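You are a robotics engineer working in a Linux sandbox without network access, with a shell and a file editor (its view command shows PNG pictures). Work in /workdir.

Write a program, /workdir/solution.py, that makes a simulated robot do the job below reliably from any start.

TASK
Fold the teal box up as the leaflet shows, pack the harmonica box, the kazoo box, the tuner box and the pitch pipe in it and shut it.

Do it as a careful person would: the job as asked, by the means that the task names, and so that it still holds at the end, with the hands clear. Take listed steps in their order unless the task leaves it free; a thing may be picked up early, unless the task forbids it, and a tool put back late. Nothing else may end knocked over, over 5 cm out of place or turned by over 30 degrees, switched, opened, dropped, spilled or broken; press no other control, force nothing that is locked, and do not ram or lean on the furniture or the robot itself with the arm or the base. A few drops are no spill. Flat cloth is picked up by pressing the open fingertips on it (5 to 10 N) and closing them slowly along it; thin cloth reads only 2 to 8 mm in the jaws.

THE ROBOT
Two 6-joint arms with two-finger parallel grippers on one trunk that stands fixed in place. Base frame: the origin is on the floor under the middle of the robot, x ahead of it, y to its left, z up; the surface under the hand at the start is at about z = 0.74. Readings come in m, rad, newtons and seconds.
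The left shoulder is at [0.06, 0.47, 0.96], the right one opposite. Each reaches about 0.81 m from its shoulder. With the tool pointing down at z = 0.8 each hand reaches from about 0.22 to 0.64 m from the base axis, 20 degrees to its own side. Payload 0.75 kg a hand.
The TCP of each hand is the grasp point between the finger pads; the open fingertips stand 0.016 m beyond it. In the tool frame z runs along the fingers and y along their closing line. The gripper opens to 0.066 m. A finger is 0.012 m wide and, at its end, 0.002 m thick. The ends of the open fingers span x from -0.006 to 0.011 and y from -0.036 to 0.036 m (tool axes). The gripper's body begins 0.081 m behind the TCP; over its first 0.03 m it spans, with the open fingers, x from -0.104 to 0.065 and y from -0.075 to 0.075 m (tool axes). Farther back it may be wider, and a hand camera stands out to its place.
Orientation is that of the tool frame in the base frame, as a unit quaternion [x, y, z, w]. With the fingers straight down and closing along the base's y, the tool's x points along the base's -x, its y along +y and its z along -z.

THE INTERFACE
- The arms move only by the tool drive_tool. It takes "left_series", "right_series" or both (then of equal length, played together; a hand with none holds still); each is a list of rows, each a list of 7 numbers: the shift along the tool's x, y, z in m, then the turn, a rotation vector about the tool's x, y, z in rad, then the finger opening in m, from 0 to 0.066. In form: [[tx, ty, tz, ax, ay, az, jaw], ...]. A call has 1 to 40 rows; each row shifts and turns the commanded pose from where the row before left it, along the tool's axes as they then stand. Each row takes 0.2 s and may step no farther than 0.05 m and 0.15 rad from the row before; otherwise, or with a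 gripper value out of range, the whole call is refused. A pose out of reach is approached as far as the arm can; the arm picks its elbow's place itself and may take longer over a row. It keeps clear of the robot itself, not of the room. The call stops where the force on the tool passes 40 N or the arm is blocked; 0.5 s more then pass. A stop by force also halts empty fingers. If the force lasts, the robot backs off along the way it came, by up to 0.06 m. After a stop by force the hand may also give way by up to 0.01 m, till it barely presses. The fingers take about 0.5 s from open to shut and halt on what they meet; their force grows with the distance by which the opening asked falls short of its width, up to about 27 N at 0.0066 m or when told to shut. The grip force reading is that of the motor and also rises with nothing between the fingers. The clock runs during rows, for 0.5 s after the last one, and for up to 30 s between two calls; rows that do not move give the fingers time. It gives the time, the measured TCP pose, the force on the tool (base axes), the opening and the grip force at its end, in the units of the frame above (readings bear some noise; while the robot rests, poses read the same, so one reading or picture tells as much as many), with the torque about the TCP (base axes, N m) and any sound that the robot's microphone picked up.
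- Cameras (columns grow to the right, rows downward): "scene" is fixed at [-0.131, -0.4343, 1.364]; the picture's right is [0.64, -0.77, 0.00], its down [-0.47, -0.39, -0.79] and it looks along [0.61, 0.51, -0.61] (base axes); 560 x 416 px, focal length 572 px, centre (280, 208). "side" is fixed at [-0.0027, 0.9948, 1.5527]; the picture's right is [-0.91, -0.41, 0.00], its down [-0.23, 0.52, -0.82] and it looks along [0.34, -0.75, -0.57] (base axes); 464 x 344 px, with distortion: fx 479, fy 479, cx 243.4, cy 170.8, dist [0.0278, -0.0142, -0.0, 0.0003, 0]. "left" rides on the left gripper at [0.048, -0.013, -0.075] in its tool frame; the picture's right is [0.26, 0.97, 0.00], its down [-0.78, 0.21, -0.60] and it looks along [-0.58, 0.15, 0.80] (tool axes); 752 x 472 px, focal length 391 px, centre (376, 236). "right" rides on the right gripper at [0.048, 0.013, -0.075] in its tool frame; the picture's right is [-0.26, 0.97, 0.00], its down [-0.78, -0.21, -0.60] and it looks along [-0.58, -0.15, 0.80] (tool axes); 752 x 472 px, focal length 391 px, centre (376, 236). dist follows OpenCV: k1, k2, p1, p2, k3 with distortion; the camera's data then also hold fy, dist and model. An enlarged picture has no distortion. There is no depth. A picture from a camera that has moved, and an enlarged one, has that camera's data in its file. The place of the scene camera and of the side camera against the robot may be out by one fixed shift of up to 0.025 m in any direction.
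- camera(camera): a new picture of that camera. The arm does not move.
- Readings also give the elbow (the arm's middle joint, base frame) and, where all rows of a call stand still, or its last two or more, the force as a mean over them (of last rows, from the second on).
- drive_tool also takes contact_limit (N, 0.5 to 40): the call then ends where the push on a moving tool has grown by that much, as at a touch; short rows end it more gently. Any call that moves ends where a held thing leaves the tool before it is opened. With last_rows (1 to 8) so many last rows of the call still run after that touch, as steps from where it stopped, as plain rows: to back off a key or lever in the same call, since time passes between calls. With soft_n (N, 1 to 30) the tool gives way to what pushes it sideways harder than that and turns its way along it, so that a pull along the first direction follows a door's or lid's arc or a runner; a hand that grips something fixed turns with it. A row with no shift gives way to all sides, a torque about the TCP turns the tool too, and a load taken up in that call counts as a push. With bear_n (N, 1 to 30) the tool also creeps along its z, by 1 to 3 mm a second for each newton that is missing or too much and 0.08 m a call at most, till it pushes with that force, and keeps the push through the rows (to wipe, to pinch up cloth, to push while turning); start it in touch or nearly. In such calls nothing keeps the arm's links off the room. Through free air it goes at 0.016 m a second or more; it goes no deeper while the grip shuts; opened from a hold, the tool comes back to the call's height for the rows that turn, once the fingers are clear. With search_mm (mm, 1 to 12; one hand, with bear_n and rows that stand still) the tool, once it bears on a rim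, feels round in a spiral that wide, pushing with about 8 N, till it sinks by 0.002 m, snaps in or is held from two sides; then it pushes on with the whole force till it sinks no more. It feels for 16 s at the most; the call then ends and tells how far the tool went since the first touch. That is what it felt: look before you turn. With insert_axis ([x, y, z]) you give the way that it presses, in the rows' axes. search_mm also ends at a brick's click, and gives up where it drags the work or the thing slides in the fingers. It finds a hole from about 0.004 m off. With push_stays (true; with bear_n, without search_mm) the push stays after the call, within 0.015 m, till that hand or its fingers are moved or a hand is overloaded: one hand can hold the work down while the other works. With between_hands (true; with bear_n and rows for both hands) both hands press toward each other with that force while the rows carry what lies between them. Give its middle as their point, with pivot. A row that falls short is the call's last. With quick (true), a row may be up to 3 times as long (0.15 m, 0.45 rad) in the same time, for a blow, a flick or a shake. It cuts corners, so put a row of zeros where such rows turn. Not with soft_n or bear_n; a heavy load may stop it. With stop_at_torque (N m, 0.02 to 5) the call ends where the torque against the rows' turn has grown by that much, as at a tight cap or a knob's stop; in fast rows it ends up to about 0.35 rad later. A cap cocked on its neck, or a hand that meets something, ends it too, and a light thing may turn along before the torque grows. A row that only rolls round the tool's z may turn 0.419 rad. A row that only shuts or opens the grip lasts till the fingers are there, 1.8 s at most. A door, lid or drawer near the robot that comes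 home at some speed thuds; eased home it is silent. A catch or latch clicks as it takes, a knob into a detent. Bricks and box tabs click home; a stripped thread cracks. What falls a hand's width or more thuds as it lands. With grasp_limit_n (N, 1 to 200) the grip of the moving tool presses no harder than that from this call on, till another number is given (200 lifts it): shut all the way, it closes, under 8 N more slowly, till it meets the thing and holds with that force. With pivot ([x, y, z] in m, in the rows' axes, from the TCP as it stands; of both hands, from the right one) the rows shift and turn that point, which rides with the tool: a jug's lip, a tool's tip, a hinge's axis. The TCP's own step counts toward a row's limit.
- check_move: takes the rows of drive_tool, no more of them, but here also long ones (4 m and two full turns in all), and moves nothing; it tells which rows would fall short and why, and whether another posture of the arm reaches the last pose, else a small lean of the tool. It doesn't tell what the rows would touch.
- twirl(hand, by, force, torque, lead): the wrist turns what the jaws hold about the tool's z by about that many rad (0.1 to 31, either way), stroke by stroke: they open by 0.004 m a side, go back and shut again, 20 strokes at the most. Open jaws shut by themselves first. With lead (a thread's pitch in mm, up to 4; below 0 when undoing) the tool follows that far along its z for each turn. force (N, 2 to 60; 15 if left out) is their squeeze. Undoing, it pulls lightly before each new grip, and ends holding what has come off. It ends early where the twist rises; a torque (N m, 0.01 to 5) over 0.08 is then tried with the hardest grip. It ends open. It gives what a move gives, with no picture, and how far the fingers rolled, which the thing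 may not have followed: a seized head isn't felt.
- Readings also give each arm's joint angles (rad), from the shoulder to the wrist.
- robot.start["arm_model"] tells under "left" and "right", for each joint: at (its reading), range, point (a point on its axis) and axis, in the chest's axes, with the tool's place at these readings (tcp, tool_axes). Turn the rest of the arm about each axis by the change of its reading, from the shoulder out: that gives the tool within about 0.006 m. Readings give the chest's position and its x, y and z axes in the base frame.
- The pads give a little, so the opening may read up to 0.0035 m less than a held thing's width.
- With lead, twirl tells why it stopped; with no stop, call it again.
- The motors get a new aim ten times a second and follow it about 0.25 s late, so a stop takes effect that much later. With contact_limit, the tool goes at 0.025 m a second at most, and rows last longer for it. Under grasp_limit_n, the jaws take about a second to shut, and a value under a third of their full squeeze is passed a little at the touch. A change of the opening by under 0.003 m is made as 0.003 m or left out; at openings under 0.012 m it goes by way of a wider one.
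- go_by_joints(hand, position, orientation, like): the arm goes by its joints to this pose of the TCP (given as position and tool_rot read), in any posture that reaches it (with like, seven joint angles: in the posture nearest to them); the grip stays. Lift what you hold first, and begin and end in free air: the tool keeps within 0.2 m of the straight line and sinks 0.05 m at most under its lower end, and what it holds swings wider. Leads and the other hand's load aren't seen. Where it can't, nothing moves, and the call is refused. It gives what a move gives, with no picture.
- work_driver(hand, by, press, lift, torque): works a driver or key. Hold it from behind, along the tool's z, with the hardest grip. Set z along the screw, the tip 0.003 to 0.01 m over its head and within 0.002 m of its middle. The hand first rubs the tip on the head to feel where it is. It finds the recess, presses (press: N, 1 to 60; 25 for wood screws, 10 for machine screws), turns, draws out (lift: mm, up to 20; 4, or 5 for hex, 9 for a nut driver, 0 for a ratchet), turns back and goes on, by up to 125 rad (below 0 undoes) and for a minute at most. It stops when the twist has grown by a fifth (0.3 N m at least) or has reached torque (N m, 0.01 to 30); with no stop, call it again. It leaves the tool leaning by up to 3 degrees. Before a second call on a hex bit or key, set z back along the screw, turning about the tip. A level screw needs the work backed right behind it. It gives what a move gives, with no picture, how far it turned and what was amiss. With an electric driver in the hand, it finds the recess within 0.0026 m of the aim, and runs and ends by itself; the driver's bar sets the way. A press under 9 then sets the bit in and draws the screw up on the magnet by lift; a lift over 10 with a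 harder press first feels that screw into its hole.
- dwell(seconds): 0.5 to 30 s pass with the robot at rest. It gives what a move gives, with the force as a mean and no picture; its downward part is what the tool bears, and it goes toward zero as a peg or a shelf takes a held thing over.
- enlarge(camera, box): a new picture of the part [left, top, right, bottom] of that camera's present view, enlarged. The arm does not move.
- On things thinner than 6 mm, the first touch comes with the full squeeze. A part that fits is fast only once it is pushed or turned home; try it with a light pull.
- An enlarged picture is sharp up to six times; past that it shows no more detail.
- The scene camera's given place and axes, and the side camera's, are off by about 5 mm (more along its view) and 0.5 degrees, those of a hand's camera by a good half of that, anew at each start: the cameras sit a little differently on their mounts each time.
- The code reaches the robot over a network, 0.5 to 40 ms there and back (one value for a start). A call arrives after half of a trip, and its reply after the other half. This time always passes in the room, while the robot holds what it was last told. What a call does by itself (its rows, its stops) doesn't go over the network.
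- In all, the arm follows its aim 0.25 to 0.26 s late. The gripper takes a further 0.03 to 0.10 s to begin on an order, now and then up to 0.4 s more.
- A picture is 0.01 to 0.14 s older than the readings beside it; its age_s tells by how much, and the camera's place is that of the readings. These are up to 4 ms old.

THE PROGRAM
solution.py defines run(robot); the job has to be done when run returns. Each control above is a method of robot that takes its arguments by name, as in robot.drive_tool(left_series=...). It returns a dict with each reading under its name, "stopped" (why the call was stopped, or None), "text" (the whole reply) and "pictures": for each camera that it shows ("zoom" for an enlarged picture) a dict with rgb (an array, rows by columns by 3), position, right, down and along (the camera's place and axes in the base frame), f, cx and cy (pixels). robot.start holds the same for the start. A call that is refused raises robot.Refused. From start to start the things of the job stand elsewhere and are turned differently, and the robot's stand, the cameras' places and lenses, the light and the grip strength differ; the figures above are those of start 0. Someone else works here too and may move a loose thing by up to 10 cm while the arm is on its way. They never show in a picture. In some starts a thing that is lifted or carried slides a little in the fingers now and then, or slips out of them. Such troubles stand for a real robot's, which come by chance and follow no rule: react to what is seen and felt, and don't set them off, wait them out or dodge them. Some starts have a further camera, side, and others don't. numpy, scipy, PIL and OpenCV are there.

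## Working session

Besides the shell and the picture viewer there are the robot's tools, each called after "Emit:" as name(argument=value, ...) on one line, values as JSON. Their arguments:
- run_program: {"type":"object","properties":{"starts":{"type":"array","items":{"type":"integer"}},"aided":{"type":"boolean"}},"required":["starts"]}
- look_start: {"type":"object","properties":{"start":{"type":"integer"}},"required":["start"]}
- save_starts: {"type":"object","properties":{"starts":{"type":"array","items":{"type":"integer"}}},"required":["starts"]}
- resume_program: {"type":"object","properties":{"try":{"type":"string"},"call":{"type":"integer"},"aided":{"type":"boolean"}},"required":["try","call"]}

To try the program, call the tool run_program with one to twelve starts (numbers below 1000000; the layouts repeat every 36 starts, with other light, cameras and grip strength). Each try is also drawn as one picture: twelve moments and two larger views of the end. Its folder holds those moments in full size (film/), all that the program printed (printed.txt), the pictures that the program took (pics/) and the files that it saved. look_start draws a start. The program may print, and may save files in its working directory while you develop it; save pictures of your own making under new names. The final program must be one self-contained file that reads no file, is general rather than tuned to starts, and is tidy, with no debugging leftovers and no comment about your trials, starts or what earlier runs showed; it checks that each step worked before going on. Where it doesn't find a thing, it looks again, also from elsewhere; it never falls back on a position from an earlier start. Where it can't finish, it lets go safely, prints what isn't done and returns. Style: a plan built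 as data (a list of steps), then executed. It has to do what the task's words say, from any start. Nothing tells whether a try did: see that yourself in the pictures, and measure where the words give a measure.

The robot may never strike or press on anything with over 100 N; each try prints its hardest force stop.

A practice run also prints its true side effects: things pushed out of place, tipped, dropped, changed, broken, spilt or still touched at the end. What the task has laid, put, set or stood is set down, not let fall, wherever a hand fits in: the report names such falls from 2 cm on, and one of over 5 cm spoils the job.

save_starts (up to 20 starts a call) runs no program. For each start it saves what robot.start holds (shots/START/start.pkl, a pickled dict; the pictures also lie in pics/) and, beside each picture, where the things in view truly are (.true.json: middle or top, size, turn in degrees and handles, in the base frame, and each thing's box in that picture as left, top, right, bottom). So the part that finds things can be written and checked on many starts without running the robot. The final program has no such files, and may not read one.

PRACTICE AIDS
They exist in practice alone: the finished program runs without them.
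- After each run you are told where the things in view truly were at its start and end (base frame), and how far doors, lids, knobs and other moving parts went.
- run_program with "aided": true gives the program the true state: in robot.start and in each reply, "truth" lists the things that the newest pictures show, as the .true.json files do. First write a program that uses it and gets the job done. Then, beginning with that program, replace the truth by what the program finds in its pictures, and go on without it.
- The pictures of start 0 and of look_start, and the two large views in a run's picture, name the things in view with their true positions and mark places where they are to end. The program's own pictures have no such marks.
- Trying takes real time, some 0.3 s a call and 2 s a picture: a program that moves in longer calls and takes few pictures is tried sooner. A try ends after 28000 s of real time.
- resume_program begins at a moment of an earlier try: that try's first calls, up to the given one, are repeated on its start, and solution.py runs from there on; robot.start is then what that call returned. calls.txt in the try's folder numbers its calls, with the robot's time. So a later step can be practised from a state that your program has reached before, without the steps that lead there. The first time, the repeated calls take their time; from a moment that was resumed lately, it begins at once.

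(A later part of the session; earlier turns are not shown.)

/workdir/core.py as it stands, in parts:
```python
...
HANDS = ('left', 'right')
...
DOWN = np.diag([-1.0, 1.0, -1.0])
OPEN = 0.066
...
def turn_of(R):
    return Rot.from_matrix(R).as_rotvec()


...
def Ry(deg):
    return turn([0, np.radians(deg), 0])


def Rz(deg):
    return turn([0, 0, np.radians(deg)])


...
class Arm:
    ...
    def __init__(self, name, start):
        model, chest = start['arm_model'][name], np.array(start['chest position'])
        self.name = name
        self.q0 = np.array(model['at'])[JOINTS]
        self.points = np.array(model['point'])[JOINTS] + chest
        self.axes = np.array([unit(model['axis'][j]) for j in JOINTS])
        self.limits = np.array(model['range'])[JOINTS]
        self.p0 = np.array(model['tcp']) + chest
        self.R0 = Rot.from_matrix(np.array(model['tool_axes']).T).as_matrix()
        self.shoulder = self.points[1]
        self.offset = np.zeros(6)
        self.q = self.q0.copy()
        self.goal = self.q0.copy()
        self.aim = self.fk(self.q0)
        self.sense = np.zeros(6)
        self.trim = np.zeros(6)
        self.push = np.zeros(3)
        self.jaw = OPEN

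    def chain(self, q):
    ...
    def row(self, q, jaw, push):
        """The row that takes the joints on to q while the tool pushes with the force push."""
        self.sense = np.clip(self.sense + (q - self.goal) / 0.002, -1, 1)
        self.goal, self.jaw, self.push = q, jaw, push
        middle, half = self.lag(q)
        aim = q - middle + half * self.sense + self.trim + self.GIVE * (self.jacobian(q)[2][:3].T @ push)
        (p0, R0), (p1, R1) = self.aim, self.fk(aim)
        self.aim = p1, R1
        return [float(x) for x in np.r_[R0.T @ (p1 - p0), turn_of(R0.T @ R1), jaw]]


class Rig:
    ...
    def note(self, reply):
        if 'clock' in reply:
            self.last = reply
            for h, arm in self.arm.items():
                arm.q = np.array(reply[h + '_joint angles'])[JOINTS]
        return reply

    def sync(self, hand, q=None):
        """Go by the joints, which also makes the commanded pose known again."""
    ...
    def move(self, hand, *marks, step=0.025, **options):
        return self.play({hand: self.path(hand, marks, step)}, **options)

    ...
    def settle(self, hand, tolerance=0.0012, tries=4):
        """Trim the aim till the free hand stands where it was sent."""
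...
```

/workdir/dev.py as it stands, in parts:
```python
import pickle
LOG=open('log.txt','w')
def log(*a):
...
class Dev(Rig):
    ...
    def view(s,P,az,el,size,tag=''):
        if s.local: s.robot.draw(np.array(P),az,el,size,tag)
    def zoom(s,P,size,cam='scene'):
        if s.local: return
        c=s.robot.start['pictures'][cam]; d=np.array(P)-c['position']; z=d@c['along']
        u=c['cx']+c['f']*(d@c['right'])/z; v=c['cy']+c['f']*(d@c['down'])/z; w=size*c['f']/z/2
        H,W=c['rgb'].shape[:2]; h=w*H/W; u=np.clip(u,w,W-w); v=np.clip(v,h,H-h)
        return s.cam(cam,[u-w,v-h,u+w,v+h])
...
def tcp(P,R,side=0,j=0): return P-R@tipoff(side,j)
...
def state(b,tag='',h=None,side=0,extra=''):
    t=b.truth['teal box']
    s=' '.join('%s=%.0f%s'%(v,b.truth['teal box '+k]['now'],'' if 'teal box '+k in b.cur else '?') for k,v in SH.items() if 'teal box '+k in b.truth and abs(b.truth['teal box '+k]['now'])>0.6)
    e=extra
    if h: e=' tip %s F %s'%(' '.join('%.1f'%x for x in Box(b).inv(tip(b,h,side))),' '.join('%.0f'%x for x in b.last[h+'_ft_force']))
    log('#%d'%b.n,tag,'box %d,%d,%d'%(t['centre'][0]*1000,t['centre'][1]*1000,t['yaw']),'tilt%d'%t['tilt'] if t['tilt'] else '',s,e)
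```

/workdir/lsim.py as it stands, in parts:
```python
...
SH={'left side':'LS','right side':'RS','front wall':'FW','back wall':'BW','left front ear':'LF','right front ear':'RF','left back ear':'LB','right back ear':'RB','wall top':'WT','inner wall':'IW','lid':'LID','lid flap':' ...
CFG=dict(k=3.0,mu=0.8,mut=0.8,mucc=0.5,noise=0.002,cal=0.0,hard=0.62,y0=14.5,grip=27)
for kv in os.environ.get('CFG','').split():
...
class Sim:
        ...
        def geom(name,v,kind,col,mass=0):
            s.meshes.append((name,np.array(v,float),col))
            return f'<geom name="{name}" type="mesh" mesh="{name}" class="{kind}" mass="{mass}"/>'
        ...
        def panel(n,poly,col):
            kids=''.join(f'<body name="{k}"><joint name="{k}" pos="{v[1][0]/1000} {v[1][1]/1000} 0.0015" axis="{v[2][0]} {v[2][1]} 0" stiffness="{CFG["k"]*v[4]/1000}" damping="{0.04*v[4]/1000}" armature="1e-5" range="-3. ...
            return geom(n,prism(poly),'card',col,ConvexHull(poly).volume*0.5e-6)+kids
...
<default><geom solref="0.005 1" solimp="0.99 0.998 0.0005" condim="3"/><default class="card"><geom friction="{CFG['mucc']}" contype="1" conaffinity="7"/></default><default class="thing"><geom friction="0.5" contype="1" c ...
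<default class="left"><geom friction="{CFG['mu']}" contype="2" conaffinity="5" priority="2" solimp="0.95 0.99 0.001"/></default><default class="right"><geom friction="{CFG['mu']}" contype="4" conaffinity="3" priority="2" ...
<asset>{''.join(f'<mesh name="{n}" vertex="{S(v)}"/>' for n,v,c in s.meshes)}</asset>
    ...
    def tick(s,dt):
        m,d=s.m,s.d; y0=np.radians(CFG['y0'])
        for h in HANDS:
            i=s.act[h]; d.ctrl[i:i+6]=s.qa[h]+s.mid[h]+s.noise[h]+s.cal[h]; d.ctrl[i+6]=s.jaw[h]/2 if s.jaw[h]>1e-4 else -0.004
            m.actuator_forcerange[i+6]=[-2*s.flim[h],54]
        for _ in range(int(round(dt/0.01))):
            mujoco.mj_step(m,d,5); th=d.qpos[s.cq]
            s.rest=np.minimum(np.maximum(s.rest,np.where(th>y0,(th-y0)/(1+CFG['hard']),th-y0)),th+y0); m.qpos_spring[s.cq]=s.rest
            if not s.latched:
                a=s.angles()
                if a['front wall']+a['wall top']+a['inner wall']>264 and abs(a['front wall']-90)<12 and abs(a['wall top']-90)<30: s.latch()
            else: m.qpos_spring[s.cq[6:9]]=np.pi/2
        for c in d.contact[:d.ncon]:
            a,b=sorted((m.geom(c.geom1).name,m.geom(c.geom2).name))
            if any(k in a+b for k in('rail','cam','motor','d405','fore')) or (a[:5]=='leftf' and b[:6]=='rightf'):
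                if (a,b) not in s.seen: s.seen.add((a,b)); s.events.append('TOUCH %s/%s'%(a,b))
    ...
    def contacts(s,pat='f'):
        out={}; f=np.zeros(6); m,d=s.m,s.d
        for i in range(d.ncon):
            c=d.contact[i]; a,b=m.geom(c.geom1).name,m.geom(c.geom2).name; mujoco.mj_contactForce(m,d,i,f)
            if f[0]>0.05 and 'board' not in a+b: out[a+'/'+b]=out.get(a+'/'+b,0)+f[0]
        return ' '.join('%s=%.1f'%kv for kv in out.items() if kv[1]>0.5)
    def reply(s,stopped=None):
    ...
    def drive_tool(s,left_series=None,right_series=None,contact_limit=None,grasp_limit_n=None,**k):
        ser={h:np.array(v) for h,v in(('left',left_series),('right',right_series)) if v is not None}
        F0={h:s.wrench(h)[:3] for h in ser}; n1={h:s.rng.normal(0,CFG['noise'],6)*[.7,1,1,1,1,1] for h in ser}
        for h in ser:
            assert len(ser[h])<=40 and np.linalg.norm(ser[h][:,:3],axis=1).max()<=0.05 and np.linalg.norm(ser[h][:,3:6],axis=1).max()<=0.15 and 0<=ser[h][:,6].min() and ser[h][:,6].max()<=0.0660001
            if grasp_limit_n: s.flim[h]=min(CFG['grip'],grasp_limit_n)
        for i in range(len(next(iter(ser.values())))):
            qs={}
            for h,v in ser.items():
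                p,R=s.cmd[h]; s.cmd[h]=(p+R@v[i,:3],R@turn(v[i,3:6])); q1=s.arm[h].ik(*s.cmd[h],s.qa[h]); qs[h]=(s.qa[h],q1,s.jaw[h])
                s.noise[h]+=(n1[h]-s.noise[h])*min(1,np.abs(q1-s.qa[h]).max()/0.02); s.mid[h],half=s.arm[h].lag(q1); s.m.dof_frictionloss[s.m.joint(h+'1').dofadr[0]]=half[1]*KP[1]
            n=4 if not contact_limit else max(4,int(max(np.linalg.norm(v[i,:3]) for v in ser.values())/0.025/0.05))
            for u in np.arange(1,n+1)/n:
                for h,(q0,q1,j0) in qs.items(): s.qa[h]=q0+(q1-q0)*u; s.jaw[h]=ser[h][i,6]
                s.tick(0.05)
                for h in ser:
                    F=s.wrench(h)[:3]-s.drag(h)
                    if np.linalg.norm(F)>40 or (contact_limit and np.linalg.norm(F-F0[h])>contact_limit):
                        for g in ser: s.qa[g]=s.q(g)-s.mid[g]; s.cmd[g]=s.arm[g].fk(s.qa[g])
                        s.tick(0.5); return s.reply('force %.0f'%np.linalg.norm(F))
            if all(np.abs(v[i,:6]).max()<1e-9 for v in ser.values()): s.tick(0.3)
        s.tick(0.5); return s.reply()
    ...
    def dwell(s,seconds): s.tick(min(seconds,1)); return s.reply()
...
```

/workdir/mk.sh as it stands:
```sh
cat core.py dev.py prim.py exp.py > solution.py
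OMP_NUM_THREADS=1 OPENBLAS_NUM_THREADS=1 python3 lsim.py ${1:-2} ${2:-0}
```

```bash
cd /workdir && sed -i 's/np.linalg.norm(F)>40 or/np.linalg.norm(F)>46 or/' lsim.py
cat > prim.py <<'EOF'
def sin(deg): return np.sin(np.radians(deg))
def cos(deg): return np.cos(np.radians(deg))
def atan2(y, x): return np.degrees(np.arctan2(y, x))
def rest_after(angle): return max(0.0, 0.62 * (angle - 14.5))

class Frame:
    """A place on the table; coordinates in it are in mm."""
    def __init__(self, p, yaw):
        self.p, self.yaw, self.R = np.array([p[0], p[1], 0.74]), yaw, Rz(yaw)
    def at(self, x, y, z=0):
        return self.p + self.R @ np.array([x, y, z]) / 1000
    def local(self, p):
        return self.R.T @ (p - self.p) * 1000
    def sub(self, x, y, yaw):
        return Frame(self.at(x, y), self.yaw + yaw)

def boxframe(b):
    t = b.truth['teal box']; return Frame(t['centre'], t['yaw'])

TAPER = 0.079
class Fork:
    """The open hand astride a crease. The frame's x points inward; lean > 0 tips the wrist inward."""
    def __init__(self, b, hand, frame, flip, length=48.5):
        self.b, self.hand, self.F, self.s, self.L = b, hand, frame, flip, length
    def R(self, lean):
        return self.F.R @ Ry(lean) @ Rz(-90 * self.s) @ DOWN
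    def mark(self, finger, u, z, lean, gap, jaw=None, push=(0, 0), pace=None):
        R = self.R(lean)
        return (tcp(self.F.at(u, 0, z), R, finger * self.s, gap / 1000), R, np.clip(gap if jaw is None else jaw, 0, 66) / 1000,
                self.F.R @ [push[0], 0, -push[1]], pace)
    def gap(self): return self.b.last[self.hand + '_finger_gap'] * 1000
    def grip(self): return self.b.last[self.hand + '_grip_force']
    def tip(self, finger): return self.F.local(tip(self.b, self.hand, finger * self.s))[[0, 2]]
    def go(self, *marks, **k): return self.b.move(self.hand, *marks, **k)
    def st(self, tag):
        f = lambda s: ','.join('%.1f' % x for x in self.tip(s))
        state(self.b, tag, extra='out %s in %s gap %.1f grip %.1f F %s' % (f(-1), f(1), self.gap(), self.grip(), ','.join('%.0f' % x for x in self.F.R.T @ self.b.last[self.hand + '_ft_force'])))
        if self.b.local and tag[0] == '*': self.b.view(self.F.at(0,0,40),self.F.yaw+90,0,0.19,tag)
    def face(self, angle, r):
        return np.array([-r * cos(angle) - 1.5 * sin(angle), 1.5 + r * sin(angle) - 1.5 * cos(angle)])
    def span(self, u, angle, lean):
        """Opening at which the outer finger touches the panel, the inner one standing at u."""
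        d = self.face(angle, np.linspace(0, self.L, 100)) - [[u], [3.5]]
        depth, width = np.array([sin(lean), cos(lean)]) @ d, np.array([-cos(lean), sin(lean)]) @ d
        return (width - TAPER * depth)[depth >= min(0, depth[-1])].max()
    def lean_for(self, u, angle, depth):
        d = self.face(angle, self.L) - [u, 3.5]
        return atan2(d[1], -d[0]) - np.degrees(np.arcsin(min(1, depth / np.hypot(*d))))
    def stand(self, u, lean, gap, press, high=None):
        up = [] if high is None else [self.mark(1, u, high, lean, gap)]
        self.go(*up, self.mark(1, u, 11, lean, gap)); self.b.settle(self.hand)
        self.go(self.mark(1, u, 3.5, lean, gap, pace=0.004), self.mark(1, u, 3.5, lean, gap, push=(0, press)))
    def stroke(self, start, goal, high=None, press=15, squeeze=10):
        edge = self.face(start, self.L); depth = max(edge[1] - 3.5, -1)
        u = min(0.86 * self.L, 61 + TAPER * depth + edge[0])
        last = u > 0.8 * self.L
        lean0 = -2.6 if start < 5 else 0
        self.stand(u, lean0, 66, press, high); self.st('stand')
        g = self.span(u, start, lean0)
        self.go(*[self.mark(1, u, 3.5, lean0, max(j, g), j, (2, press)) for j in (62, 59, 55, 52, 52)], grasp_limit_n=squeeze); self.st('touch')
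        u = self.tip(1)[0]
        angles = np.r_[np.arange(start, start + 4, 1 if start < 5 else 4), np.arange(start + 4, goal, 4), goal]
        leans = [np.interp(a, [start, 115], [0, 42]) if last else self.lean_for(u, a, depth) for a in angles]
        if start < 5: leans = np.array(leans) - (leans[0] - lean0) * np.clip(1 - angles / 30, 0, 1)
        way = [(a, l, self.span(u, a, l)) for a, l in zip(angles, leans) if l <= 42.01]
        def push(a): return (np.interp(a, [0, 90, 130, 160], [4, 7, 7, 3]), press + np.interp(a, [110, 150], [0, 6]))
        self.go(*[self.mark(1, u, 3.5, l, g, g - np.interp(a, [60, 110], [8, 2]), push(a)) for a, l, g in way], grasp_limit_n=squeeze if not last else 25); self.st('*fold %.0f' % way[-1][0])
        rest = rest_after(way[-1][0]); back = [w for w in way[::-2] if w[0] >= rest - 8]
        self.go(*[self.mark(1, u, 3.5, l, min(66, g + 2), None, (0, np.interp(a, [rest, rest + 20], [4, press]))) for a, l, g in back],
                self.mark(1, u, 11, back[-1][1], min(66, back[-1][2] + 4)))
        self.st('rest')
        return rest
EOF
cat > exp.py <<'EOF'
def run(robot):
    b=Dev(robot)
    for h in HANDS: b.sync(h)
    B=boxframe(b)
    a=Fork(b,'left',B.sub(-96.5,0,0),1)
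    rest=a.stroke(0,40,high=70)
    for k in range(4):
        rest=a.stroke(rest,155)
        if rest>80: break
EOF
sh mk.sh
```

```text
#5 stand box 399,106,19   out -53.9,0.5 in 11.9,3.6 gap 65.8 grip 0.0 F 1,2,26
#6 touch box 399,106,18   out -48.0,0.6 in 8.7,3.2 gap 56.7 grip 10.0 F -6,14,25
#7 *fold 40 box 399,106,18  LS=37 out -38.6,29.8 in 2.5,4.0 gap 48.5 grip 7.6 F -18,23,25
#8 rest box 399,106,19  LS=14 out -54.8,14.1 in 6.1,9.6 gap 61.1 grip 0.0 F 4,-20,-10
#12 stand box 399,106,19  LS=14 out -52.1,2.7 in 13.8,3.1 gap 65.9 grip 0.0 F -3,18,26
#13 touch box 399,106,19  LS=14 out -45.2,2.6 in 13.7,3.1 gap 58.9 grip 10.0 F -7,18,24
#14 *fold 68 box 399,106,19  LS=61 out -29.2,35.5 in 5.7,4.2 gap 46.9 grip 6.9 F -22,24,27
#15 rest box 400,106,19  LS=29 out -50.2,21.1 in 11.8,10.8 gap 62.9 grip 0.0 F 5,-20,-10
#17 stand box 400,106,19  LS=29 out -44.8,2.8 in 21.2,3.1 gap 65.9 grip 0.0 F 0,1,23
#18 touch box 400,106,19  LS=29 out -39.7,2.8 in 21.0,3.1 gap 60.7 grip 10.0 F -7,14,23
#19 *fold 93 box 410,110,19  LS=62 out -19.8,32.1 in 12.7,4.3 gap 42.8 grip 10.0 F -26,26,27
#20 rest box 410,110,19  LS=30 out -42.6,20.5 in 19.0,11.8 gap 62.3 grip 0.0 F 6,-20,-10
#22 stand box 410,110,19  LS=30 out -35.9,3.0 in 30.0,3.3 gap 65.8 grip 0.0 F -1,2,24
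#23 touch box 410,110,19  LS=30 out -27.9,3.0 in 28.9,3.3 gap 56.7 grip 10.0 F -7,19,25
STOP force 46
#24 *fold 155 box 420,113,19  LS=47 out -15.3,25.2 in 21.3,5.8 gap 41.5 grip 10.0 F -1,-1,2
STOP force 47
#25 rest box 420,113,19  LS=57 out -10.1,30.9 in 20.2,9.5 gap 37.1 grip 10.0 F 1,0,-0
sim 49s real 19s
```

```bash
cd /workdir && python3 - <<'EOF'
c=open('core.py').read()
c=c.replace("        self.jaw = OPEN\n","        self.jaw = self.jaw_sent = OPEN\n")
c=c.replace("        self.aim = p1, R1\n","        self.aim = p1, R1\n        if abs(jaw - self.jaw_sent) >= 0.003 or jaw in (0, OPEN):\n            self.jaw_sent = jaw\n")
c=c.replace("turn_of(R0.T @ R1), jaw]]","turn_of(R0.T @ R1), self.jaw_sent]]")
open('core.py','w').write(c)
p=open('prim.py').read()
p=p.replace("g - np.interp(a, [60, 110], [8, 2])","g - PAR('lead',3)").replace("squeeze if not last else 25","PAR('sq',10) if not last else 25").replace("press=15,","press=PAR('press',15),")
p=p.replace("for j in (62, 59, 55, 52, 52)]","for j in (62, g - 1, g - 4.1, g - 4.1)]")
p=p.replace("[4, 7, 7, 3])","[4, 7, 7, 3]) * PAR('lat',1)")
open('prim.py','w').write(p)
d=open('dev.py').read()
d=d.replace("import pickle\n","import pickle,os\n_P=dict(kv.split('=') for kv in os.environ.get('PAR','').split())\ndef PAR(k,v): return float(_P.get(k,v))\n")
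open('dev.py','w').write(d)
EOF
sed -i "s/rest=a.stroke(rest,155)/rest=a.stroke(b.truth['teal box left side']['now'],155)/" exp.py
sh mk.sh; PAR="lat=0.5 sq=6" sh mk.sh | grep -v -e stand -e touch
```

```text
#5 stand box 399,106,19   out -53.9,0.5 in 11.9,3.6 gap 65.8 grip 0.0 F 1,2,26
#6 touch box 398,105,18   out -48.4,0.6 in 8.9,3.2 gap 57.4 grip 1.5 F -6,14,25
#7 *fold 40 box 399,105,18  LS=41 out -37.0,32.6 in 9.3,4.0 gap 54.5 grip 2.3 F -16,23,27
#8 rest box 398,105,18  LS=16 out -54.0,14.2 in 7.1,9.6 gap 61.3 grip 0.0 F 5,-20,-10
#12 stand box 398,105,18  LS=16 out -52.0,2.7 in 13.9,3.1 gap 65.9 grip 0.0 F -3,18,26
#13 touch box 399,106,18  LS=16 out -45.4,2.6 in 13.8,3.1 gap 59.2 grip 9.3 F -7,18,24
#14 *fold 68 box 401,107,19  LS=61 out -25.4,37.6 in 12.8,4.1 gap 50.9 grip 3.4 F -20,25,28
#15 rest box 402,107,19  LS=29 out -47.2,20.9 in 12.4,11.0 gap 60.4 grip 0.0 F 6,-20,-10
#17 stand box 402,107,19  LS=29 out -46.8,2.8 in 19.1,3.1 gap 65.9 grip 0.0 F 0,1,23
#18 touch box 402,107,19  LS=29 out -37.8,2.7 in 19.1,3.2 gap 56.9 grip 0.0 F -5,14,22
#19 *fold 85 box 410,111,19  LS=56 out -19.6,34.5 in 17.3,4.1 gap 47.8 grip 4.9 F -22,25,27
#20 rest box 411,111,19  LS=29 out -45.6,18.0 in 17.6,11.7 gap 63.5 grip 0.0 F 6,-20,-10
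#22 stand box 411,111,19  LS=29 out -47.1,3.0 in 18.7,3.3 gap 65.8 grip 0.0 F -1,2,24
#23 touch box 411,111,19  LS=29 out -37.9,2.8 in 18.7,3.2 gap 56.7 grip 0.0 F -6,17,24
#24 *fold 85 box 414,112,19  LS=44 out -18.6,34.4 in 17.9,4.1 gap 47.4 grip 4.2 F -21,24,27
#25 rest box 414,112,19  LS=29 out -43.3,18.8 in 17.6,13.0 gap 61.2 grip 0.0 F 6,-20,-10
#28 stand box 414,112,19  LS=29 out -46.6,2.7 in 19.3,3.0 gap 65.9 grip 0.0 F -0,1,25
#29 touch box 414,112,19  LS=29 out -37.4,2.5 in 19.3,3.0 gap 56.8 grip 0.0 F -5,15,25
#30 *fold 89 box 416,113,19  LS=43 out -15.6,34.9 in 18.2,4.4 gap 45.5 grip 10.0 F -22,28,28
#31 rest box 416,113,19  LS=29 out -42.2,20.6 in 18.1,11.9 gap 61.0 grip 0.0 F 6,-20,-10
sim 59s real 22s
#7 *fold 40 box 398,105,18  LS=41 out -37.1,32.6 in 9.3,4.0 gap 54.5 grip 2.4 F -13,23,27
#8 rest box 398,105,18  LS=16 out -54.0,14.2 in 7.1,9.6 gap 61.3 grip 0.0 F 5,-20,-10
#14 *fold 68 box 399,106,19  LS=70 out -24.1,37.5 in 14.2,4.0 gap 50.9 grip 3.6 F -16,25,28
#15 rest box 399,106,18  LS=34 out -47.2,20.9 in 12.3,11.0 gap 60.3 grip 0.0 F 6,-20,-10
#19 *fold 98 box 399,106,19  LS=99 out -7.4,30.2 in 21.7,4.3 gap 39.0 grip 4.8 F -18,25,27
#20 rest box 400,106,19  LS=52 out -39.3,22.8 in 18.7,12.0 gap 59.0 grip 0.0 F 7,-20,-10
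#24 *fold 155 box 404,108,18  LS=115 out 12.1,16.5 in 35.1,3.7 gap 26.3 grip 6.0 F -16,24,35
#25 rest box 409,110,19  LS=62 out -15.3,24.5 in 31.3,13.1 gap 47.9 grip 0.1 F 8,-20,-10
sim 52s real 21s
```

```bash
cd /workdir && python3 - <<'EOF'
p=open('prim.py').read()
i=p.index("    def stroke(")
p=p[:i]+'''    def stroke(self, start, goal, high=None, press=PAR('press',15), squeeze=PAR('sq',7)):
        edge = self.face(start, self.L); depth = max(edge[1] - 3.5, -1)
        u = min(1.0 * self.L, 62 + TAPER * depth + edge[0])
        lean0 = -2.6 if start < 5 else 0
        self.stand(u, lean0, 66, press, high); self.st('stand')
        g = self.span(u, start, lean0); u = self.tip(1)[0]
        self.go(*[self.mark(1, u, 3.5, lean0, max(j, g), j, (2, press)) for j in (62, g - 2, g - 8, g - 8)], grasp_limit_n=squeeze); self.st('touch')
        u = self.tip(1)[0]
        over = start > 55
        angles = np.r_[np.arange(start, start + 4, 1 if start < 5 else 4), np.arange(start + 4, goal, 4), goal]
        leans = [np.interp(a, [start, 125], [0, 40]) if over else self.lean_for(u, a, depth) for a in angles]
        if start < 5: leans = np.array(leans) - (leans[0] - lean0) * np.clip(1 - angles / 30, 0, 1)
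        way = [(a, l, self.span(u, a, l)) for a, l in zip(angles, leans) if l <= 42.01 and (a <= 116 or over and a <= np.interp(u, [40, 48], [135, 160]))]
        def push(a): return (np.interp(a, [0, 90, 130, 160], [3, 3, 5, 3]) * PAR('lat',1), press + np.interp(a, [110, 150], [0, 4]))
        self.go(*[self.mark(1, u, 3.5, l, g, g - np.interp(a, [70, 105], [9, 3]), push(a)) for a, l, g in way], grasp_limit_n=squeeze if not over else 14); self.st('*fold %.0f' % way[-1][0])
        rest = rest_after(way[-1][0]); back = [w for w in way[::-2] if w[0] >= rest - 8]; u = self.tip(1)[0]
        self.go(*[self.mark(1, u, 3.5, l, min(66, g + 2), None, (0, np.interp(a, [rest, rest + 20], [4, press]))) for a, l, g in back],
                self.mark(1, u, 11, back[-1][1], min(66, back[-1][2] + 4)))
        self.st('rest')
        return rest
'''
open('prim.py','w').write(p)
EOF
cat > exp.py <<'EOF'
def run(robot):
    b=Dev(robot)
    for h in HANDS: b.sync(h)
    B=boxframe(b)
    a=Fork(b,'left',B.sub(-96.5,0,0),1)
    rest=a.stroke(0,40,high=70)
    for k in range(5):
        rest=a.stroke(rest,155)
        if rest>80: break
EOF
sh mk.sh | grep -v -e stand
```

```text
#6 touch box 398,105,18   out -53.5,0.5 in 9.0,3.3 gap 62.5 grip 7.0 F -4,6,26
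#7 *fold 40 box 398,105,18  LS=41 out -37.1,32.5 in 9.2,4.0 gap 54.3 grip 7.0 F -14,23,27
#8 rest box 399,106,18  LS=16 out -54.4,14.1 in 6.9,9.6 gap 61.4 grip 0.0 F 5,-20,-10
#12 touch box 399,106,18  LS=16 out -45.7,2.8 in 16.7,3.1 gap 62.4 grip 7.0 F -8,21,24
#13 *fold 68 box 399,106,18  LS=64 out -28.2,35.5 in 9.7,4.3 gap 49.1 grip 7.0 F -18,23,25
#14 rest box 399,106,19  LS=32 out -53.9,19.9 in 8.5,10.2 gap 63.2 grip 0.0 F 6,-20,-10
#17 touch box 399,106,19  LS=32 out -38.8,2.8 in 22.6,3.2 gap 61.4 grip 7.0 F -8,18,24
#18 *fold 97 box 399,106,19  LS=94 out -11.6,30.7 in 19.3,4.1 gap 40.8 grip 0.3 F -20,26,26
#19 rest box 400,106,19  LS=49 out -40.0,22.8 in 19.9,12.0 gap 60.8 grip 0.0 F 7,-20,-10
#23 touch box 400,106,18  LS=61 out -19.8,2.9 in 34.6,3.2 gap 54.5 grip 1.9 F -6,19,24
#24 *fold 115 box 400,106,19  LS=105 out 4.2,14.6 in 34.5,3.7 gap 32.2 grip 4.7 F -15,20,26
#25 rest box 402,107,19  LS=56 out -27.8,16.5 in 34.5,12.5 gap 62.4 grip 0.0 F 6,-20,-10
#29 touch box 402,107,19  LS=66 out -13.4,2.6 in 41.0,3.1 gap 54.4 grip 1.6 F -5,18,26
STOP force 46
#30 *fold 134 box 403,107,19  LS=114 out 8.8,27.4 in 32.5,6.6 gap 31.5 grip 4.7 F -1,-1,2
#31 rest box 405,108,19  LS=67 out -24.7,10.0 in 37.8,8.7 gap 62.5 grip 0.0 F 5,-20,-10
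#36 touch box 405,108,19  LS=75 out -2.3,1.7 in 49.3,3.2 gap 51.6 grip 0.4 F -8,21,26
STOP force 46
#37 *fold 155 box 405,108,19  LS=113 out 13.3,30.3 in 40.6,7.1 gap 35.9 grip 4.4 F -0,-3,2
STOP force 48
#38 rest box 405,108,19  LS=117 out 13.5,25.1 in 32.7,8.1 gap 25.7 grip 4.7 F -1,-2,3
sim 72s real 34s
```

```bash
cd /workdir && sed -i 's/np.linalg.norm(F)>46 or/np.linalg.norm(F)>48 or/' lsim.py && python3 - <<'EOF'
p=open('prim.py').read()
i=p.index("    def stroke(")
p=p[:i]+'''    def stroke(self, start, goal, high=None, press=PAR('press',15), squeeze=PAR('sq',7)):
        edge = self.face(start, self.L); depth = max(edge[1] - 3.5, -1)
        u = 62 + TAPER * depth + edge[0]
        lean0 = -2.6 if start < 5 else 0
        self.stand(u, lean0, 66, press, high); self.st('stand')
        g = self.span(u, start, lean0); u = self.tip(1)[0]
        self.go(*[self.mark(1, u, 3.5, lean0, max(j, g), j, (2, press)) for j in (62, g - 2, g - 8, g - 8)], grasp_limit_n=squeeze); self.st('touch')
        u = self.tip(1)[0]
        angles = np.r_[np.arange(start, start + 4, 1 if start < 5 else 4), np.arange(start + 4, goal, 4), goal]
        leans = [self.lean_for(u, a, depth) for a in angles]
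        if start < 5: leans = np.array(leans) - (leans[0] - lean0) * np.clip(1 - angles / 30, 0, 1)
        way = [(a, l, self.span(u, a, l)) for a, l in zip(angles, leans) if l <= 42.01]
        self.go(*[self.mark(1, u, 3.5, l, g, g - np.interp(a, [70, 105], [9, 3]), (3, press)) for a, l, g in way]); self.st('*fold %.0f' % way[-1][0])
        rest = rest_after(way[-1][0]); back = [w for w in way[::-2] if w[0] >= rest - 8]; u = self.tip(1)[0]
        self.go(*[self.mark(1, u, 3.5, l, min(66, g + 2), None, (0, np.interp(a, [rest, rest + 20], [4, press]))) for a, l, g in back],
                self.mark(1, u, 11, back[-1][1], min(66, back[-1][2] + 4)))
        self.st('rest')
        return rest
    def around(self, angle, depth, lean, lead, push=(0, 0)):
        """The panel's edge lies so deep on the outer finger, and the inner fingertip on the panel."""
        slant = 90 + lean - angle
        gap = 3 / cos(slant) + depth * (np.tan(np.radians(slant)) - TAPER)
        at = self.face(angle, self.L) - depth * np.array([sin(lean), cos(lean)]) + TAPER * depth * np.array([cos(lean), -sin(lean)])
        return self.mark(-1, *at, lean, max(3, gap), 0 if gap - lead < 12 else gap - lead, push)
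    def wrap(self, start):
        edge = self.face(start, self.L); self.depth = depth = min(edge[1] - 5, 30)
        self.go(self.mark(-1, edge[0] - 8, edge[1] - depth, 0, 60)); self.b.settle(self.hand)
        self.go(self.around(start, depth, 0, -4), self.around(start, depth, 0, 3), grasp_limit_n=200); self.st('*straddle')
        self.go(*[self.around(a, depth, 0, 5, (0, 3)) for a in np.r_[np.arange(start + 4, 84, 4), 84, 84]]); self.st('*wrapped')
    def swing(self, goal):
        self.go(*[self.around(a, self.depth, a - 84, 20, (0, 6)) for a in np.linspace(84, goal, 8)]); self.st('*swung')
        rest = rest_after(goal)
        self.go(*[self.around(a, self.depth, max(0, a - 84), 20 if a > 85 else -3, (0, 3)) for a in np.linspace(goal, 84, 5)])
        z = self.L - self.depth
        self.go(self.mark(0, -1, z, 0, 14), self.mark(0, -4, z, 0, 40), self.mark(0, -4, self.L + 12, 0, 40)); self.st('rest')
        return rest
    def lay(self, start, goal, lean=40, over=13):
        """Lay the back of the shut fingers on the panel's edge and wipe it over."""
        slope = 90 - lean - 23.5
        def on(angle, lift, push):
            at = np.array([-self.L * cos(angle), 1.5 + self.L * sin(angle) + 1.2 + lift]) - over * np.array([cos(slope), sin(slope)]) + 1.5 * np.array([-cos(lean), sin(lean)])
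            return self.mark(0, *at, lean, 0, 0, push)
        def force(angle):
            bend = 0.16 * (angle - max(start, rest_after(angle))) * self.stiff; along = np.interp(angle, [100, 150], [13, 3])
            return bend * sin(angle) + along * cos(angle), along * sin(angle) - bend * cos(angle)
        self.go(on(start, 25, (0, 0)), on(start, 8, (0, 0))); self.b.settle(self.hand)
        self.go(on(start, 0, (0, 0)), on(start, 0, force(start)), step=0.004); self.st('*on')
        self.go(*[on(a, 0, force(a)) for a in np.linspace(start, goal, 16)]); self.st('*laid')
        rest = rest_after(goal)
        self.go(*[on(a, 0, np.array(force(a)) * (a - rest) / (goal - rest)) for a in np.linspace(goal, rest, 8)], on(rest, 25, (0, 0))); self.st('*rest')
        return rest
    stiff = 1
'''
open('prim.py','w').write(p)
EOF
cat > exp.py <<'EOF'
def run(robot):
    b=Dev(robot)
    for h in HANDS: b.sync(h)
    B=boxframe(b)
    a=Fork(b,'left',B.sub(-96.5,0,0),1)
    rest=a.stroke(0,40,high=70)
    rest=a.stroke(rest,155)
    a.wrap(rest-2)
    rest=a.swing(126)
    a.lay(rest,155)
EOF
sh mk.sh | grep -v -e stand
```

```text
#6 touch box 398,105,18   out -53.5,0.5 in 9.0,3.3 gap 62.5 grip 7.0 F -4,6,26
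#7 *fold 40 box 398,105,18  LS=41 out -37.1,32.5 in 9.2,4.0 gap 54.3 grip 7.0 F -14,23,27
#8 rest box 399,106,18  LS=16 out -54.4,14.1 in 6.9,9.6 gap 61.4 grip 0.0 F 5,-20,-10
#12 touch box 399,106,18  LS=16 out -45.7,2.8 in 16.7,3.1 gap 62.4 grip 7.0 F -8,21,24
#13 *fold 68 box 399,106,18  LS=64 out -28.2,35.5 in 9.7,4.3 gap 49.1 grip 7.0 F -18,23,25
#14 rest box 399,106,19  LS=32 out -53.9,19.9 in 8.5,10.2 gap 63.2 grip 0.0 F 6,-20,-10
#16 *straddle box 399,106,19  LS=32 out -39.1,5.8 in -2.9,5.9 gap 36.2 grip 5.5 F 3,-11,0
#17 *wrapped box 397,105,18 tilt5 LS=81 RS=4 BW=1 RW=2 out -1.2,31.0 in -1.1,31.0 gap 0.1 grip 27.0 F -1,1,-6
#18 *swung box 417,114,19 tilt6 LS=121 RS=6 BW=1 RW=2 out 22.5,22.1 in 22.5,22.1 gap -0.0 grip 27.0 F -13,24,15
#20 rest box 406,110,20  LS=66 out -24.5,61.5 in 15.5,61.5 gap 40.0 grip 0.0 F 1,-2,-10
#23 *on box 406,110,20  LS=66 out -27.0,39.3 in -27.0,39.3 gap -0.0 grip 27.0 F -12,18,18
#24 *laid box 406,110,20  LS=142 LF=-4 LB=-4 out 31.2,26.4 in 31.2,26.5 gap -0.1 grip 27.0 F -20,31,31
#25 *rest box 413,112,21  LS=79 out -14.3,73.5 in -14.3,73.6 gap -0.0 grip 27.0 F 7,-13,-9
sim 51s real 17s
```

View /workdir/tmp/l.png

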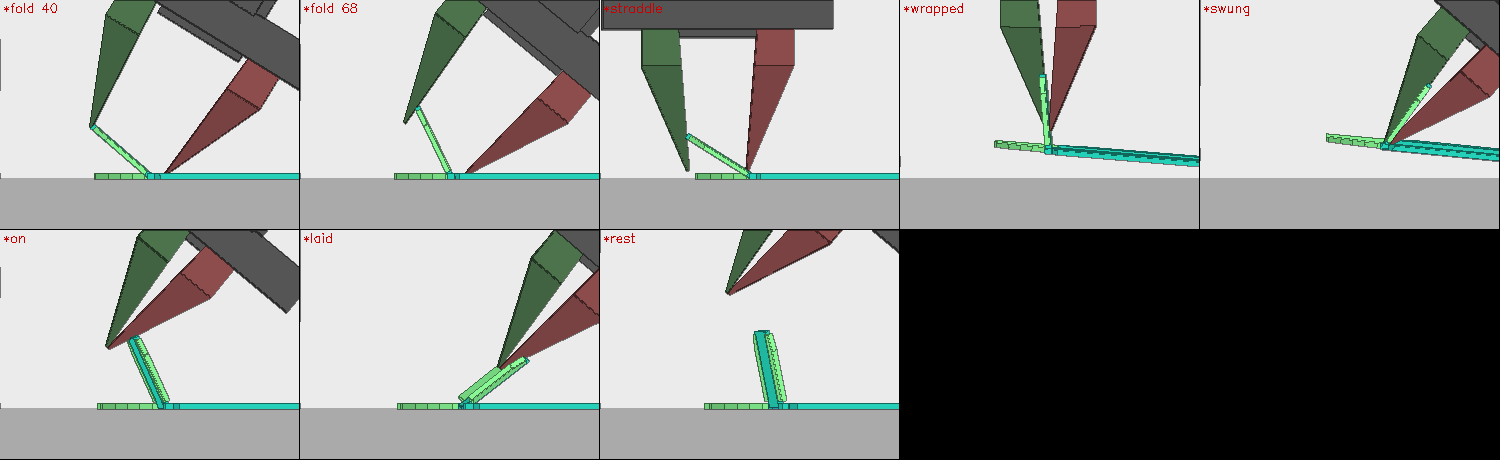

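```bash
cd /workdir && sed -i 's/priority="2" solimp="0.95 0.99 0.001"/priority="2" solimp="0.992 0.997 0.001"/g; s/mucc=0.5/mucc=0.7/' lsim.py && cat > exp.py <<'EOF'
def run(robot):
    b=Dev(robot)
    for h in HANDS: b.sync(h)
    A=lambda:Fork(b,'left',boxframe(b).sub(-96.5,0,0),1)
    now=lambda:b.truth['teal box left side']['now']
    A().stroke(0,40,high=70)
    A().stroke(now(),155)
    A().stroke(now(),155)
    a=A(); a.wrap(now())
    a.swing(126)
    for goal in (140,155,165):
        A().lay(now(),goal)
    b.zoom(boxframe(b).at(-96,0,30),0.3)
    b.note(robot.dwell(seconds=30)); A().st('30s')
    b.move('left',([0.35,0.2,0.95],DOWN,0.066))
EOF
sh mk.sh | grep -v -e stand -e touch
```

```text
#7 *fold 40 box 399,105,19  LS=41 out -37.1,32.7 in 11.1,4.1 gap 56.0 grip 7.0 F -13,23,27
#8 rest box 398,106,18  LS=16 out -54.1,14.1 in 8.8,9.6 gap 63.1 grip 0.0 F 5,-20,-10
#13 *fold 68 box 404,108,19  LS=30 out -21.2,32.9 in 14.6,4.3 gap 45.8 grip 0.0 F -16,23,24
#14 rest box 404,108,19  LS=30 out -49.1,19.8 in 13.4,10.1 gap 63.2 grip 0.0 F 6,-20,-10
#18 *fold 90 box 404,108,19  LS=87 out -16.7,32.0 in 16.0,4.4 gap 42.8 grip 7.0 F -20,25,26
#19 rest box 406,109,19  LS=45 out -44.9,20.5 in 16.6,12.0 gap 62.1 grip 0.0 F 6,-20,-10
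#24 *straddle box 406,109,19  LS=49 out -29.8,5.5 in -0.8,5.6 gap 29.0 grip 1.9 F 6,-21,-8
#25 *wrapped box 406,104,19 tilt4 LS=80 RS=4 RW=1 out -1.0,19.5 in -0.7,19.5 gap 0.3 grip 27.0 F 0,-1,-8
#26 *swung box 417,105,18 tilt3 LS=123 RS=3 RW=2 out 9.8,17.2 in 11.9,15.4 gap 2.8 grip 27.0 F -16,24,18
#28 rest box 413,106,19  LS=67 out -23.8,60.0 in 16.2,60.1 gap 40.0 grip 0.0 F 1,-2,-10
#34 *on box 413,106,19  LS=67 out -32.3,41.2 in -32.3,41.2 gap -0.0 grip 27.0 F -8,7,21
#35 *laid box 413,106,19  LS=138 LF=-1 LB=-1 out 23.2,30.7 in 23.2,30.8 gap -0.0 grip 27.0 F -21,28,22
#36 *rest box 414,106,19  LS=76 out -23.8,69.3 in -23.8,69.3 gap -0.0 grip 27.0 F 8,-15,-9
#39 *on box 414,106,19  LS=76 out -24.1,44.3 in -24.1,44.4 gap -0.0 grip 27.0 F -6,4,21
STOP force 48
#40 *laid box 414,106,19  LS=137 out 23.2,32.0 in 23.2,32.1 gap -0.0 grip 27.0 F -0,-1,2
STOP force 53
#41 *rest box 414,106,19  LS=135 out 22.2,33.1 in 22.2,33.1 gap -0.0 grip 27.0 F 2,-4,2
#45 *on box 424,110,20  LS=79 out 16.6,25.8 in 16.5,25.8 gap -0.0 grip 27.0 F -10,20,11
#46 *laid box 424,110,20  LS=79 out 30.9,4.3 in 30.9,4.4 gap -0.0 grip 27.0 F -19,31,16
#47 *rest box 414,105,19  LS=79 out -9.7,71.9 in -9.7,71.9 gap -0.0 grip 27.0 F 12,-23,-9
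#48 30s box 414,105,19  LS=79 out -9.3,71.9 in -9.3,72.0 gap -0.0 grip 27.0 F 12,-22,-9
sim 87s real 32s
```

```bash
cd /workdir && python3 - <<'EOF'
l=open('lsim.py').read()
l=l.replace("            if all(np.abs(v[i,:6])","            if getattr(s,'trace',0) and i%s.trace==0: print('  row',i,' '.join('%s=%.0f'%(SH[k],v) for k,v in s.angles().items() if abs(v)>2),'gap %.1f'%(1000*s.d.qpos[s.jq[h]+6:s.jq[h]+8].sum()),s.contacts())\n            if all(np.abs(v[i,:6])")
l=l.replace("""            if f[0]>0.05 and 'board' not in a+b: out[a+'/'+b]=out.get(a+'/'+b,0)+f[0]
        return ' '.join('%s=%.1f'%kv for kv in out.items() if kv[1]>0.5)""","""            k='table' if 'table' in a+b and 'f1' not in a+b and 'f-1' not in a+b else SH.get(a,a)+'/'+SH.get(b,b)
            if f[0]>0.05 and 'board' not in a+b: out[k]=out.get(k,0)+np.array([f[0],np.hypot(f[1],f[2])])
        return ' '.join('%s=%.1f,%.1f'%(k,*v) for k,v in out.items() if v[0]>0.5)""")
open('lsim.py','w').write(l)
EOF
cat > exp.py <<'EOF'
def run(robot):
    b=Dev(robot)
    for h in HANDS: b.sync(h)
    A=lambda:Fork(b,'left',boxframe(b).sub(-96.5,0,0),1)
    now=lambda:b.truth['teal box left side']['now']
    A().stroke(0,40,high=70)
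    robot.trace=1
    A().stroke(now(),155)
EOF
sh mk.sh | grep -v -e stand -e touch | head -40
```

```text
  row 0 LS=16 gap 66.0 
  row 0 LS=16 gap 66.0 
  row 0 LS=16 gap 66.0 
  row 1 LS=16 gap 66.0 
  row 2 LS=16 gap 65.9 table=9.8,6.7 base/leftf1=9.3,4.3
  row 3 LS=16 gap 65.9 table=8.1,5.6 base/leftf1=7.6,0.8
  row 4 LS=16 gap 65.9 table=13.7,6.1 base/leftf1=13.2,1.2
  row 0 LS=16 gap 62.8 table=16.4,6.1 base/leftf1=14.7,4.1 LS/leftf-1=4.8,3.8
  row 1 LS=16 gap 62.8 table=16.7,7.2 base/leftf1=15.0,4.1 LS/leftf-1=4.8,3.9
  row 2 LS=16 gap 62.8 table=16.9,7.2 base/leftf1=14.2,6.7 LS/leftf-1=8.6,5.8
  row 3 LS=16 gap 62.8 table=17.2,6.0 base/leftf1=14.5,6.9 LS/leftf-1=8.6,6.1
  row 0 LS=16 gap 62.7 table=18.5,9.0 base/leftf1=15.7,5.9 LS/leftf-1=8.9,5.5
  row 1 LS=19 gap 62.5 table=14.4,6.1 base/leftf1=11.8,5.4 LS/leftf-1=8.6,4.9
  row 2 LS=23 gap 62.1 table=14.7,6.8 base/leftf1=12.0,5.6 LS/leftf-1=9.0,5.2
  row 3 LS=27 gap 61.7 table=14.9,7.3 base/leftf1=12.0,5.8 LS/leftf-1=9.4,5.7
  row 4 LS=31 gap 61.2 table=15.2,7.4 base/leftf1=12.1,6.1 LS/leftf-1=9.8,6.3
  row 5 LS=35 gap 60.6 table=14.8,9.8 base/leftf1=11.5,6.2 LS/leftf-1=10.1,6.8
  row 6 LS=39 gap 59.9 table=14.9,9.8 base/leftf1=11.4,6.5 LS/leftf-1=10.5,7.3
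  row 7 LS=43 gap 59.2 table=15.0,10.0 base/leftf1=11.0,6.7 LS/leftf-1=10.8,6.2
  row 8 LS=47 gap 58.4 table=16.0,7.5 base/leftf1=11.2,7.0 LS/leftf-1=11.3,8.1
  row 9 LS=52 gap 57.6 table=16.1,7.8 base/leftf1=10.5,7.1 LS/leftf-1=11.6,8.2
  row 10 LS=56 gap 56.7 table=16.2,7.5 base/leftf1=9.9,7.1 LS/leftf-1=11.9,8.3
  row 11 LS=60 gap 55.7 table=15.5,10.4 base/leftf1=8.6,6.9 LS/leftf-1=11.9,2.8
  row 12 LS=64 gap 54.5 table=16.0,7.6 base/leftf1=8.3,6.6 LS/leftf-1=12.3,6.4
  row 13 LS=30 gap 45.7 table=13.4,6.2 base/leftf1=13.0,2.7
  row 0 LS=30 gap 54.8 table=17.4,6.2 base/leftf1=16.9,2.2
  row 1 LS=30 gap 54.9 table=17.6,10.1 base/leftf1=17.1,1.7
  row 2 LS=30 gap 55.0 table=17.3,6.4 base/leftf1=16.8,1.7
  row 3 LS=30 gap 55.1 table=16.7,6.0 base/leftf1=16.2,1.6
  row 4 LS=30 gap 58.8 table=16.6,12.7 base/leftf1=16.1,1.7
  row 5 LS=30 gap 59.0 table=14.3,11.1 base/leftf1=13.8,1.6
  row 6 LS=30 gap 59.2 table=12.7,4.7 base/leftf1=12.2,1.7
  row 7 LS=30 gap 59.4 table=10.4,3.8 base/leftf1=9.9,1.7
  row 8 LS=30 gap 59.5 table=7.9,2.6 base/leftf1=7.5,1.5
  row 9 LS=30 gap 62.9 table=7.4,5.7 base/leftf1=7.0,1.7
  row 10 LS=30 gap 63.0 table=6.8,2.5 base/leftf1=6.4,1.7
  row 11 LS=30 gap 63.2 
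#7 *fold 40 box 399,105,19  LS=41 out -37.1,32.7 in 11.1,4.1 gap 56.0 grip 7.0 F -13,23,27
#8 rest box 398,106,18  LS=16 out -54.1,14.1 in 8.8,9.6 gap 63.1 grip 0.0 F 5,-20,-10
#13 *fold 68 box 404,108,19  LS=30 out -21.2,32.9 in 14.6,4.3 gap 45.8 grip 0.0 F -16,23,24
```

```bash
cd /workdir && python3 -c "
import mujoco; print(mujoco.__version__)
m=mujoco.MjModel.from_xml_string('<mujoco/>'); print(m.opt.ccd_iterations,m.opt.ccd_tolerance,[x for x in dir(mujoco.mjtDisableBit) if 'mjD' in x],[x for x in dir(mujoco.mjtEnableBit) if 'mjE' in x])"
python3 - <<'EOF'
l=open('/workdir/lsim.py').read()
l=l.replace("            mujoco.mj_step(m,d,5); th=d.qpos[s.cq]\n","            mujoco.mj_step(m,d,5); th=d.qpos[s.cq]\n            if os.environ.get('FINE') and float(os.environ['FINE'])<d.time<float(os.environ['FINE'])+0.3: print('%.2f %.1f'%(d.time,np.degrees(th[0])),d.solver_niter[0],[(np.round(c.frame[:3],2).tolist(),round(c.dist*1000,2)) for c in d.contact[:d.ncon] if 'leftf-1' in (m.geom(c.geom1).name,m.geom(c.geom2).name)],s.contacts())\n")
l=l.replace("print('  row',i,","print('  row',i,'t%.1f'%s.d.time,")
open('/workdir/lsim.py','w').write(l)
EOF
sh mk.sh | grep -e 'row 1[23]' | head -2
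```

```text
3.10.0
35 1e-06 ['mjDSBL_ACTUATION', 'mjDSBL_AUTORESET', 'mjDSBL_CLAMPCTRL', 'mjDSBL_CONSTRAINT', 'mjDSBL_CONTACT', 'mjDSBL_DAMPER', 'mjDSBL_EQUALITY', 'mjDSBL_EULERDAMP', 'mjDSBL_FILTERPARENT', 'mjDSBL_FRICTIONLOSS', 'mjDSBL_GRAVITY', 'mjDSBL_ISLAND', 'mjDSBL_LIMIT', 'mjDSBL_MIDPHASE', 'mjDSBL_MULTICCD', 'mjDSBL_NATIVECCD', 'mjDSBL_REFSAFE', 'mjDSBL_SENSOR', 'mjDSBL_SPRING', 'mjDSBL_WARMSTART'] ['mjENBL_DIAGEXACT', 'mjENBL_ENERGY', 'mjENBL_FWDINV', 'mjENBL_INVDISCRETE', 'mjENBL_OVERRIDE', 'mjENBL_SLEEP']
  row 12 t22.9 LS=64 gap 54.5 table=16.0,7.6 base/leftf1=8.3,6.6 LS/leftf-1=12.3,6.4
  row 13 t23.1 LS=30 gap 45.7 table=13.4,6.2 base/leftf1=13.0,2.7
```

```bash
cd /workdir && FINE=22.85 sh mk.sh | grep -E '^2[23]\.' | cut -c1-220 | head -22
```

```text
22.86 63.0 7 [([-0.82, -0.28, 0.49], -0.05), ([-0.82, -0.28, 0.49], -0.05)] table=15.7,10.5 base/leftf1=8.3,6.7 LS/leftf-1=12.0,8.5
22.87 63.2 9 [([-0.82, -0.28, 0.49], -0.05), ([-0.82, -0.28, 0.49], -0.05)] table=16.0,7.2 base/leftf1=8.6,6.9 LS/leftf-1=12.2,1.3
22.88 63.4 10 [([-0.82, -0.28, 0.49], -0.05), ([-0.82, -0.28, 0.49], -0.05)] table=16.1,7.4 base/leftf1=8.5,6.8 LS/leftf-1=12.2,2.4
22.89 63.5 10 [([-0.82, -0.28, 0.5], -0.05), ([-0.82, -0.28, 0.5], -0.05)] table=16.0,7.5 base/leftf1=8.4,6.7 LS/leftf-1=12.3,4.8
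22.90 63.7 8 [([-0.82, -0.28, 0.5], -0.05), ([-0.82, -0.28, 0.5], -0.05)] table=16.0,7.6 base/leftf1=8.3,6.6 LS/leftf-1=12.3,6.4
22.91 61.2 7 [] table=3.2,2.6
22.92 58.3 16 [([-0.82, -0.28, 0.5], -1.01), ([-0.82, -0.28, 0.5], -1.01)] table=30.3,24.2 LS/leftf-1=34.3,25.2
22.93 57.7 17 [([-0.81, -0.28, 0.51], -0.29), ([-0.81, -0.28, 0.51], -0.29)] table=24.0,18.7 base/leftf1=15.4,12.3 LS/leftf-1=13.3,10.7
22.94 55.8 7 [] table=1.6,1.3 base/leftf1=1.8,1.5
22.95 52.3 7 [([-0.81, -0.28, 0.51], -0.5), ([-0.81, -0.28, 0.51], -0.5)] table=0.9,0.8 base/leftf1=3.7,3.0 LS/leftf-1=2.8,2.2
22.96 45.9 4 [([-0.81, -0.28, 0.52], -0.39), ([-0.81, -0.28, 0.52], -0.39)] base/leftf1=2.4,1.9 LS/leftf-1=2.2,1.8
22.97 44.3 17 [([-0.68, -0.23, 0.7], -0.23), ([-0.68, -0.23, 0.7], -0.23)] table=18.7,13.1 base/leftf1=9.7,7.8 LS/leftf-1=13.8,9.3
22.98 44.4 11 [([-0.68, -0.23, 0.7], -0.11), ([-0.68, -0.23, 0.7], -0.11)] table=15.1,11.7 base/leftf1=7.7,6.1 LS/leftf-1=12.3,7.8
22.99 44.6 7 [([-0.67, -0.23, 0.7], -0.07), ([-0.67, -0.23, 0.7], -0.07)] table=15.1,8.6 base/leftf1=7.5,6.0 LS/leftf-1=12.4,7.7
23.00 40.1 13 [] table=2.6,2.1 base/leftf1=2.3,1.8
23.01 34.0 12 [] table=0.5,0.4
23.02 31.4 13 [] table=10.7,7.1 base/leftf1=10.1,1.5
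23.03 30.5 13 [] table=11.2,8.7 base/leftf1=10.7,1.8
23.04 30.3 13 [] table=13.2,8.0 base/leftf1=12.8,3.4
23.05 30.2 11 [] table=14.8,9.2 base/leftf1=14.3,4.9
23.06 30.2 8 [] table=15.4,8.2 base/leftf1=14.9,4.1
23.07 30.2 8 [] table=15.1,9.3 base/leftf1=14.6,3.4
```

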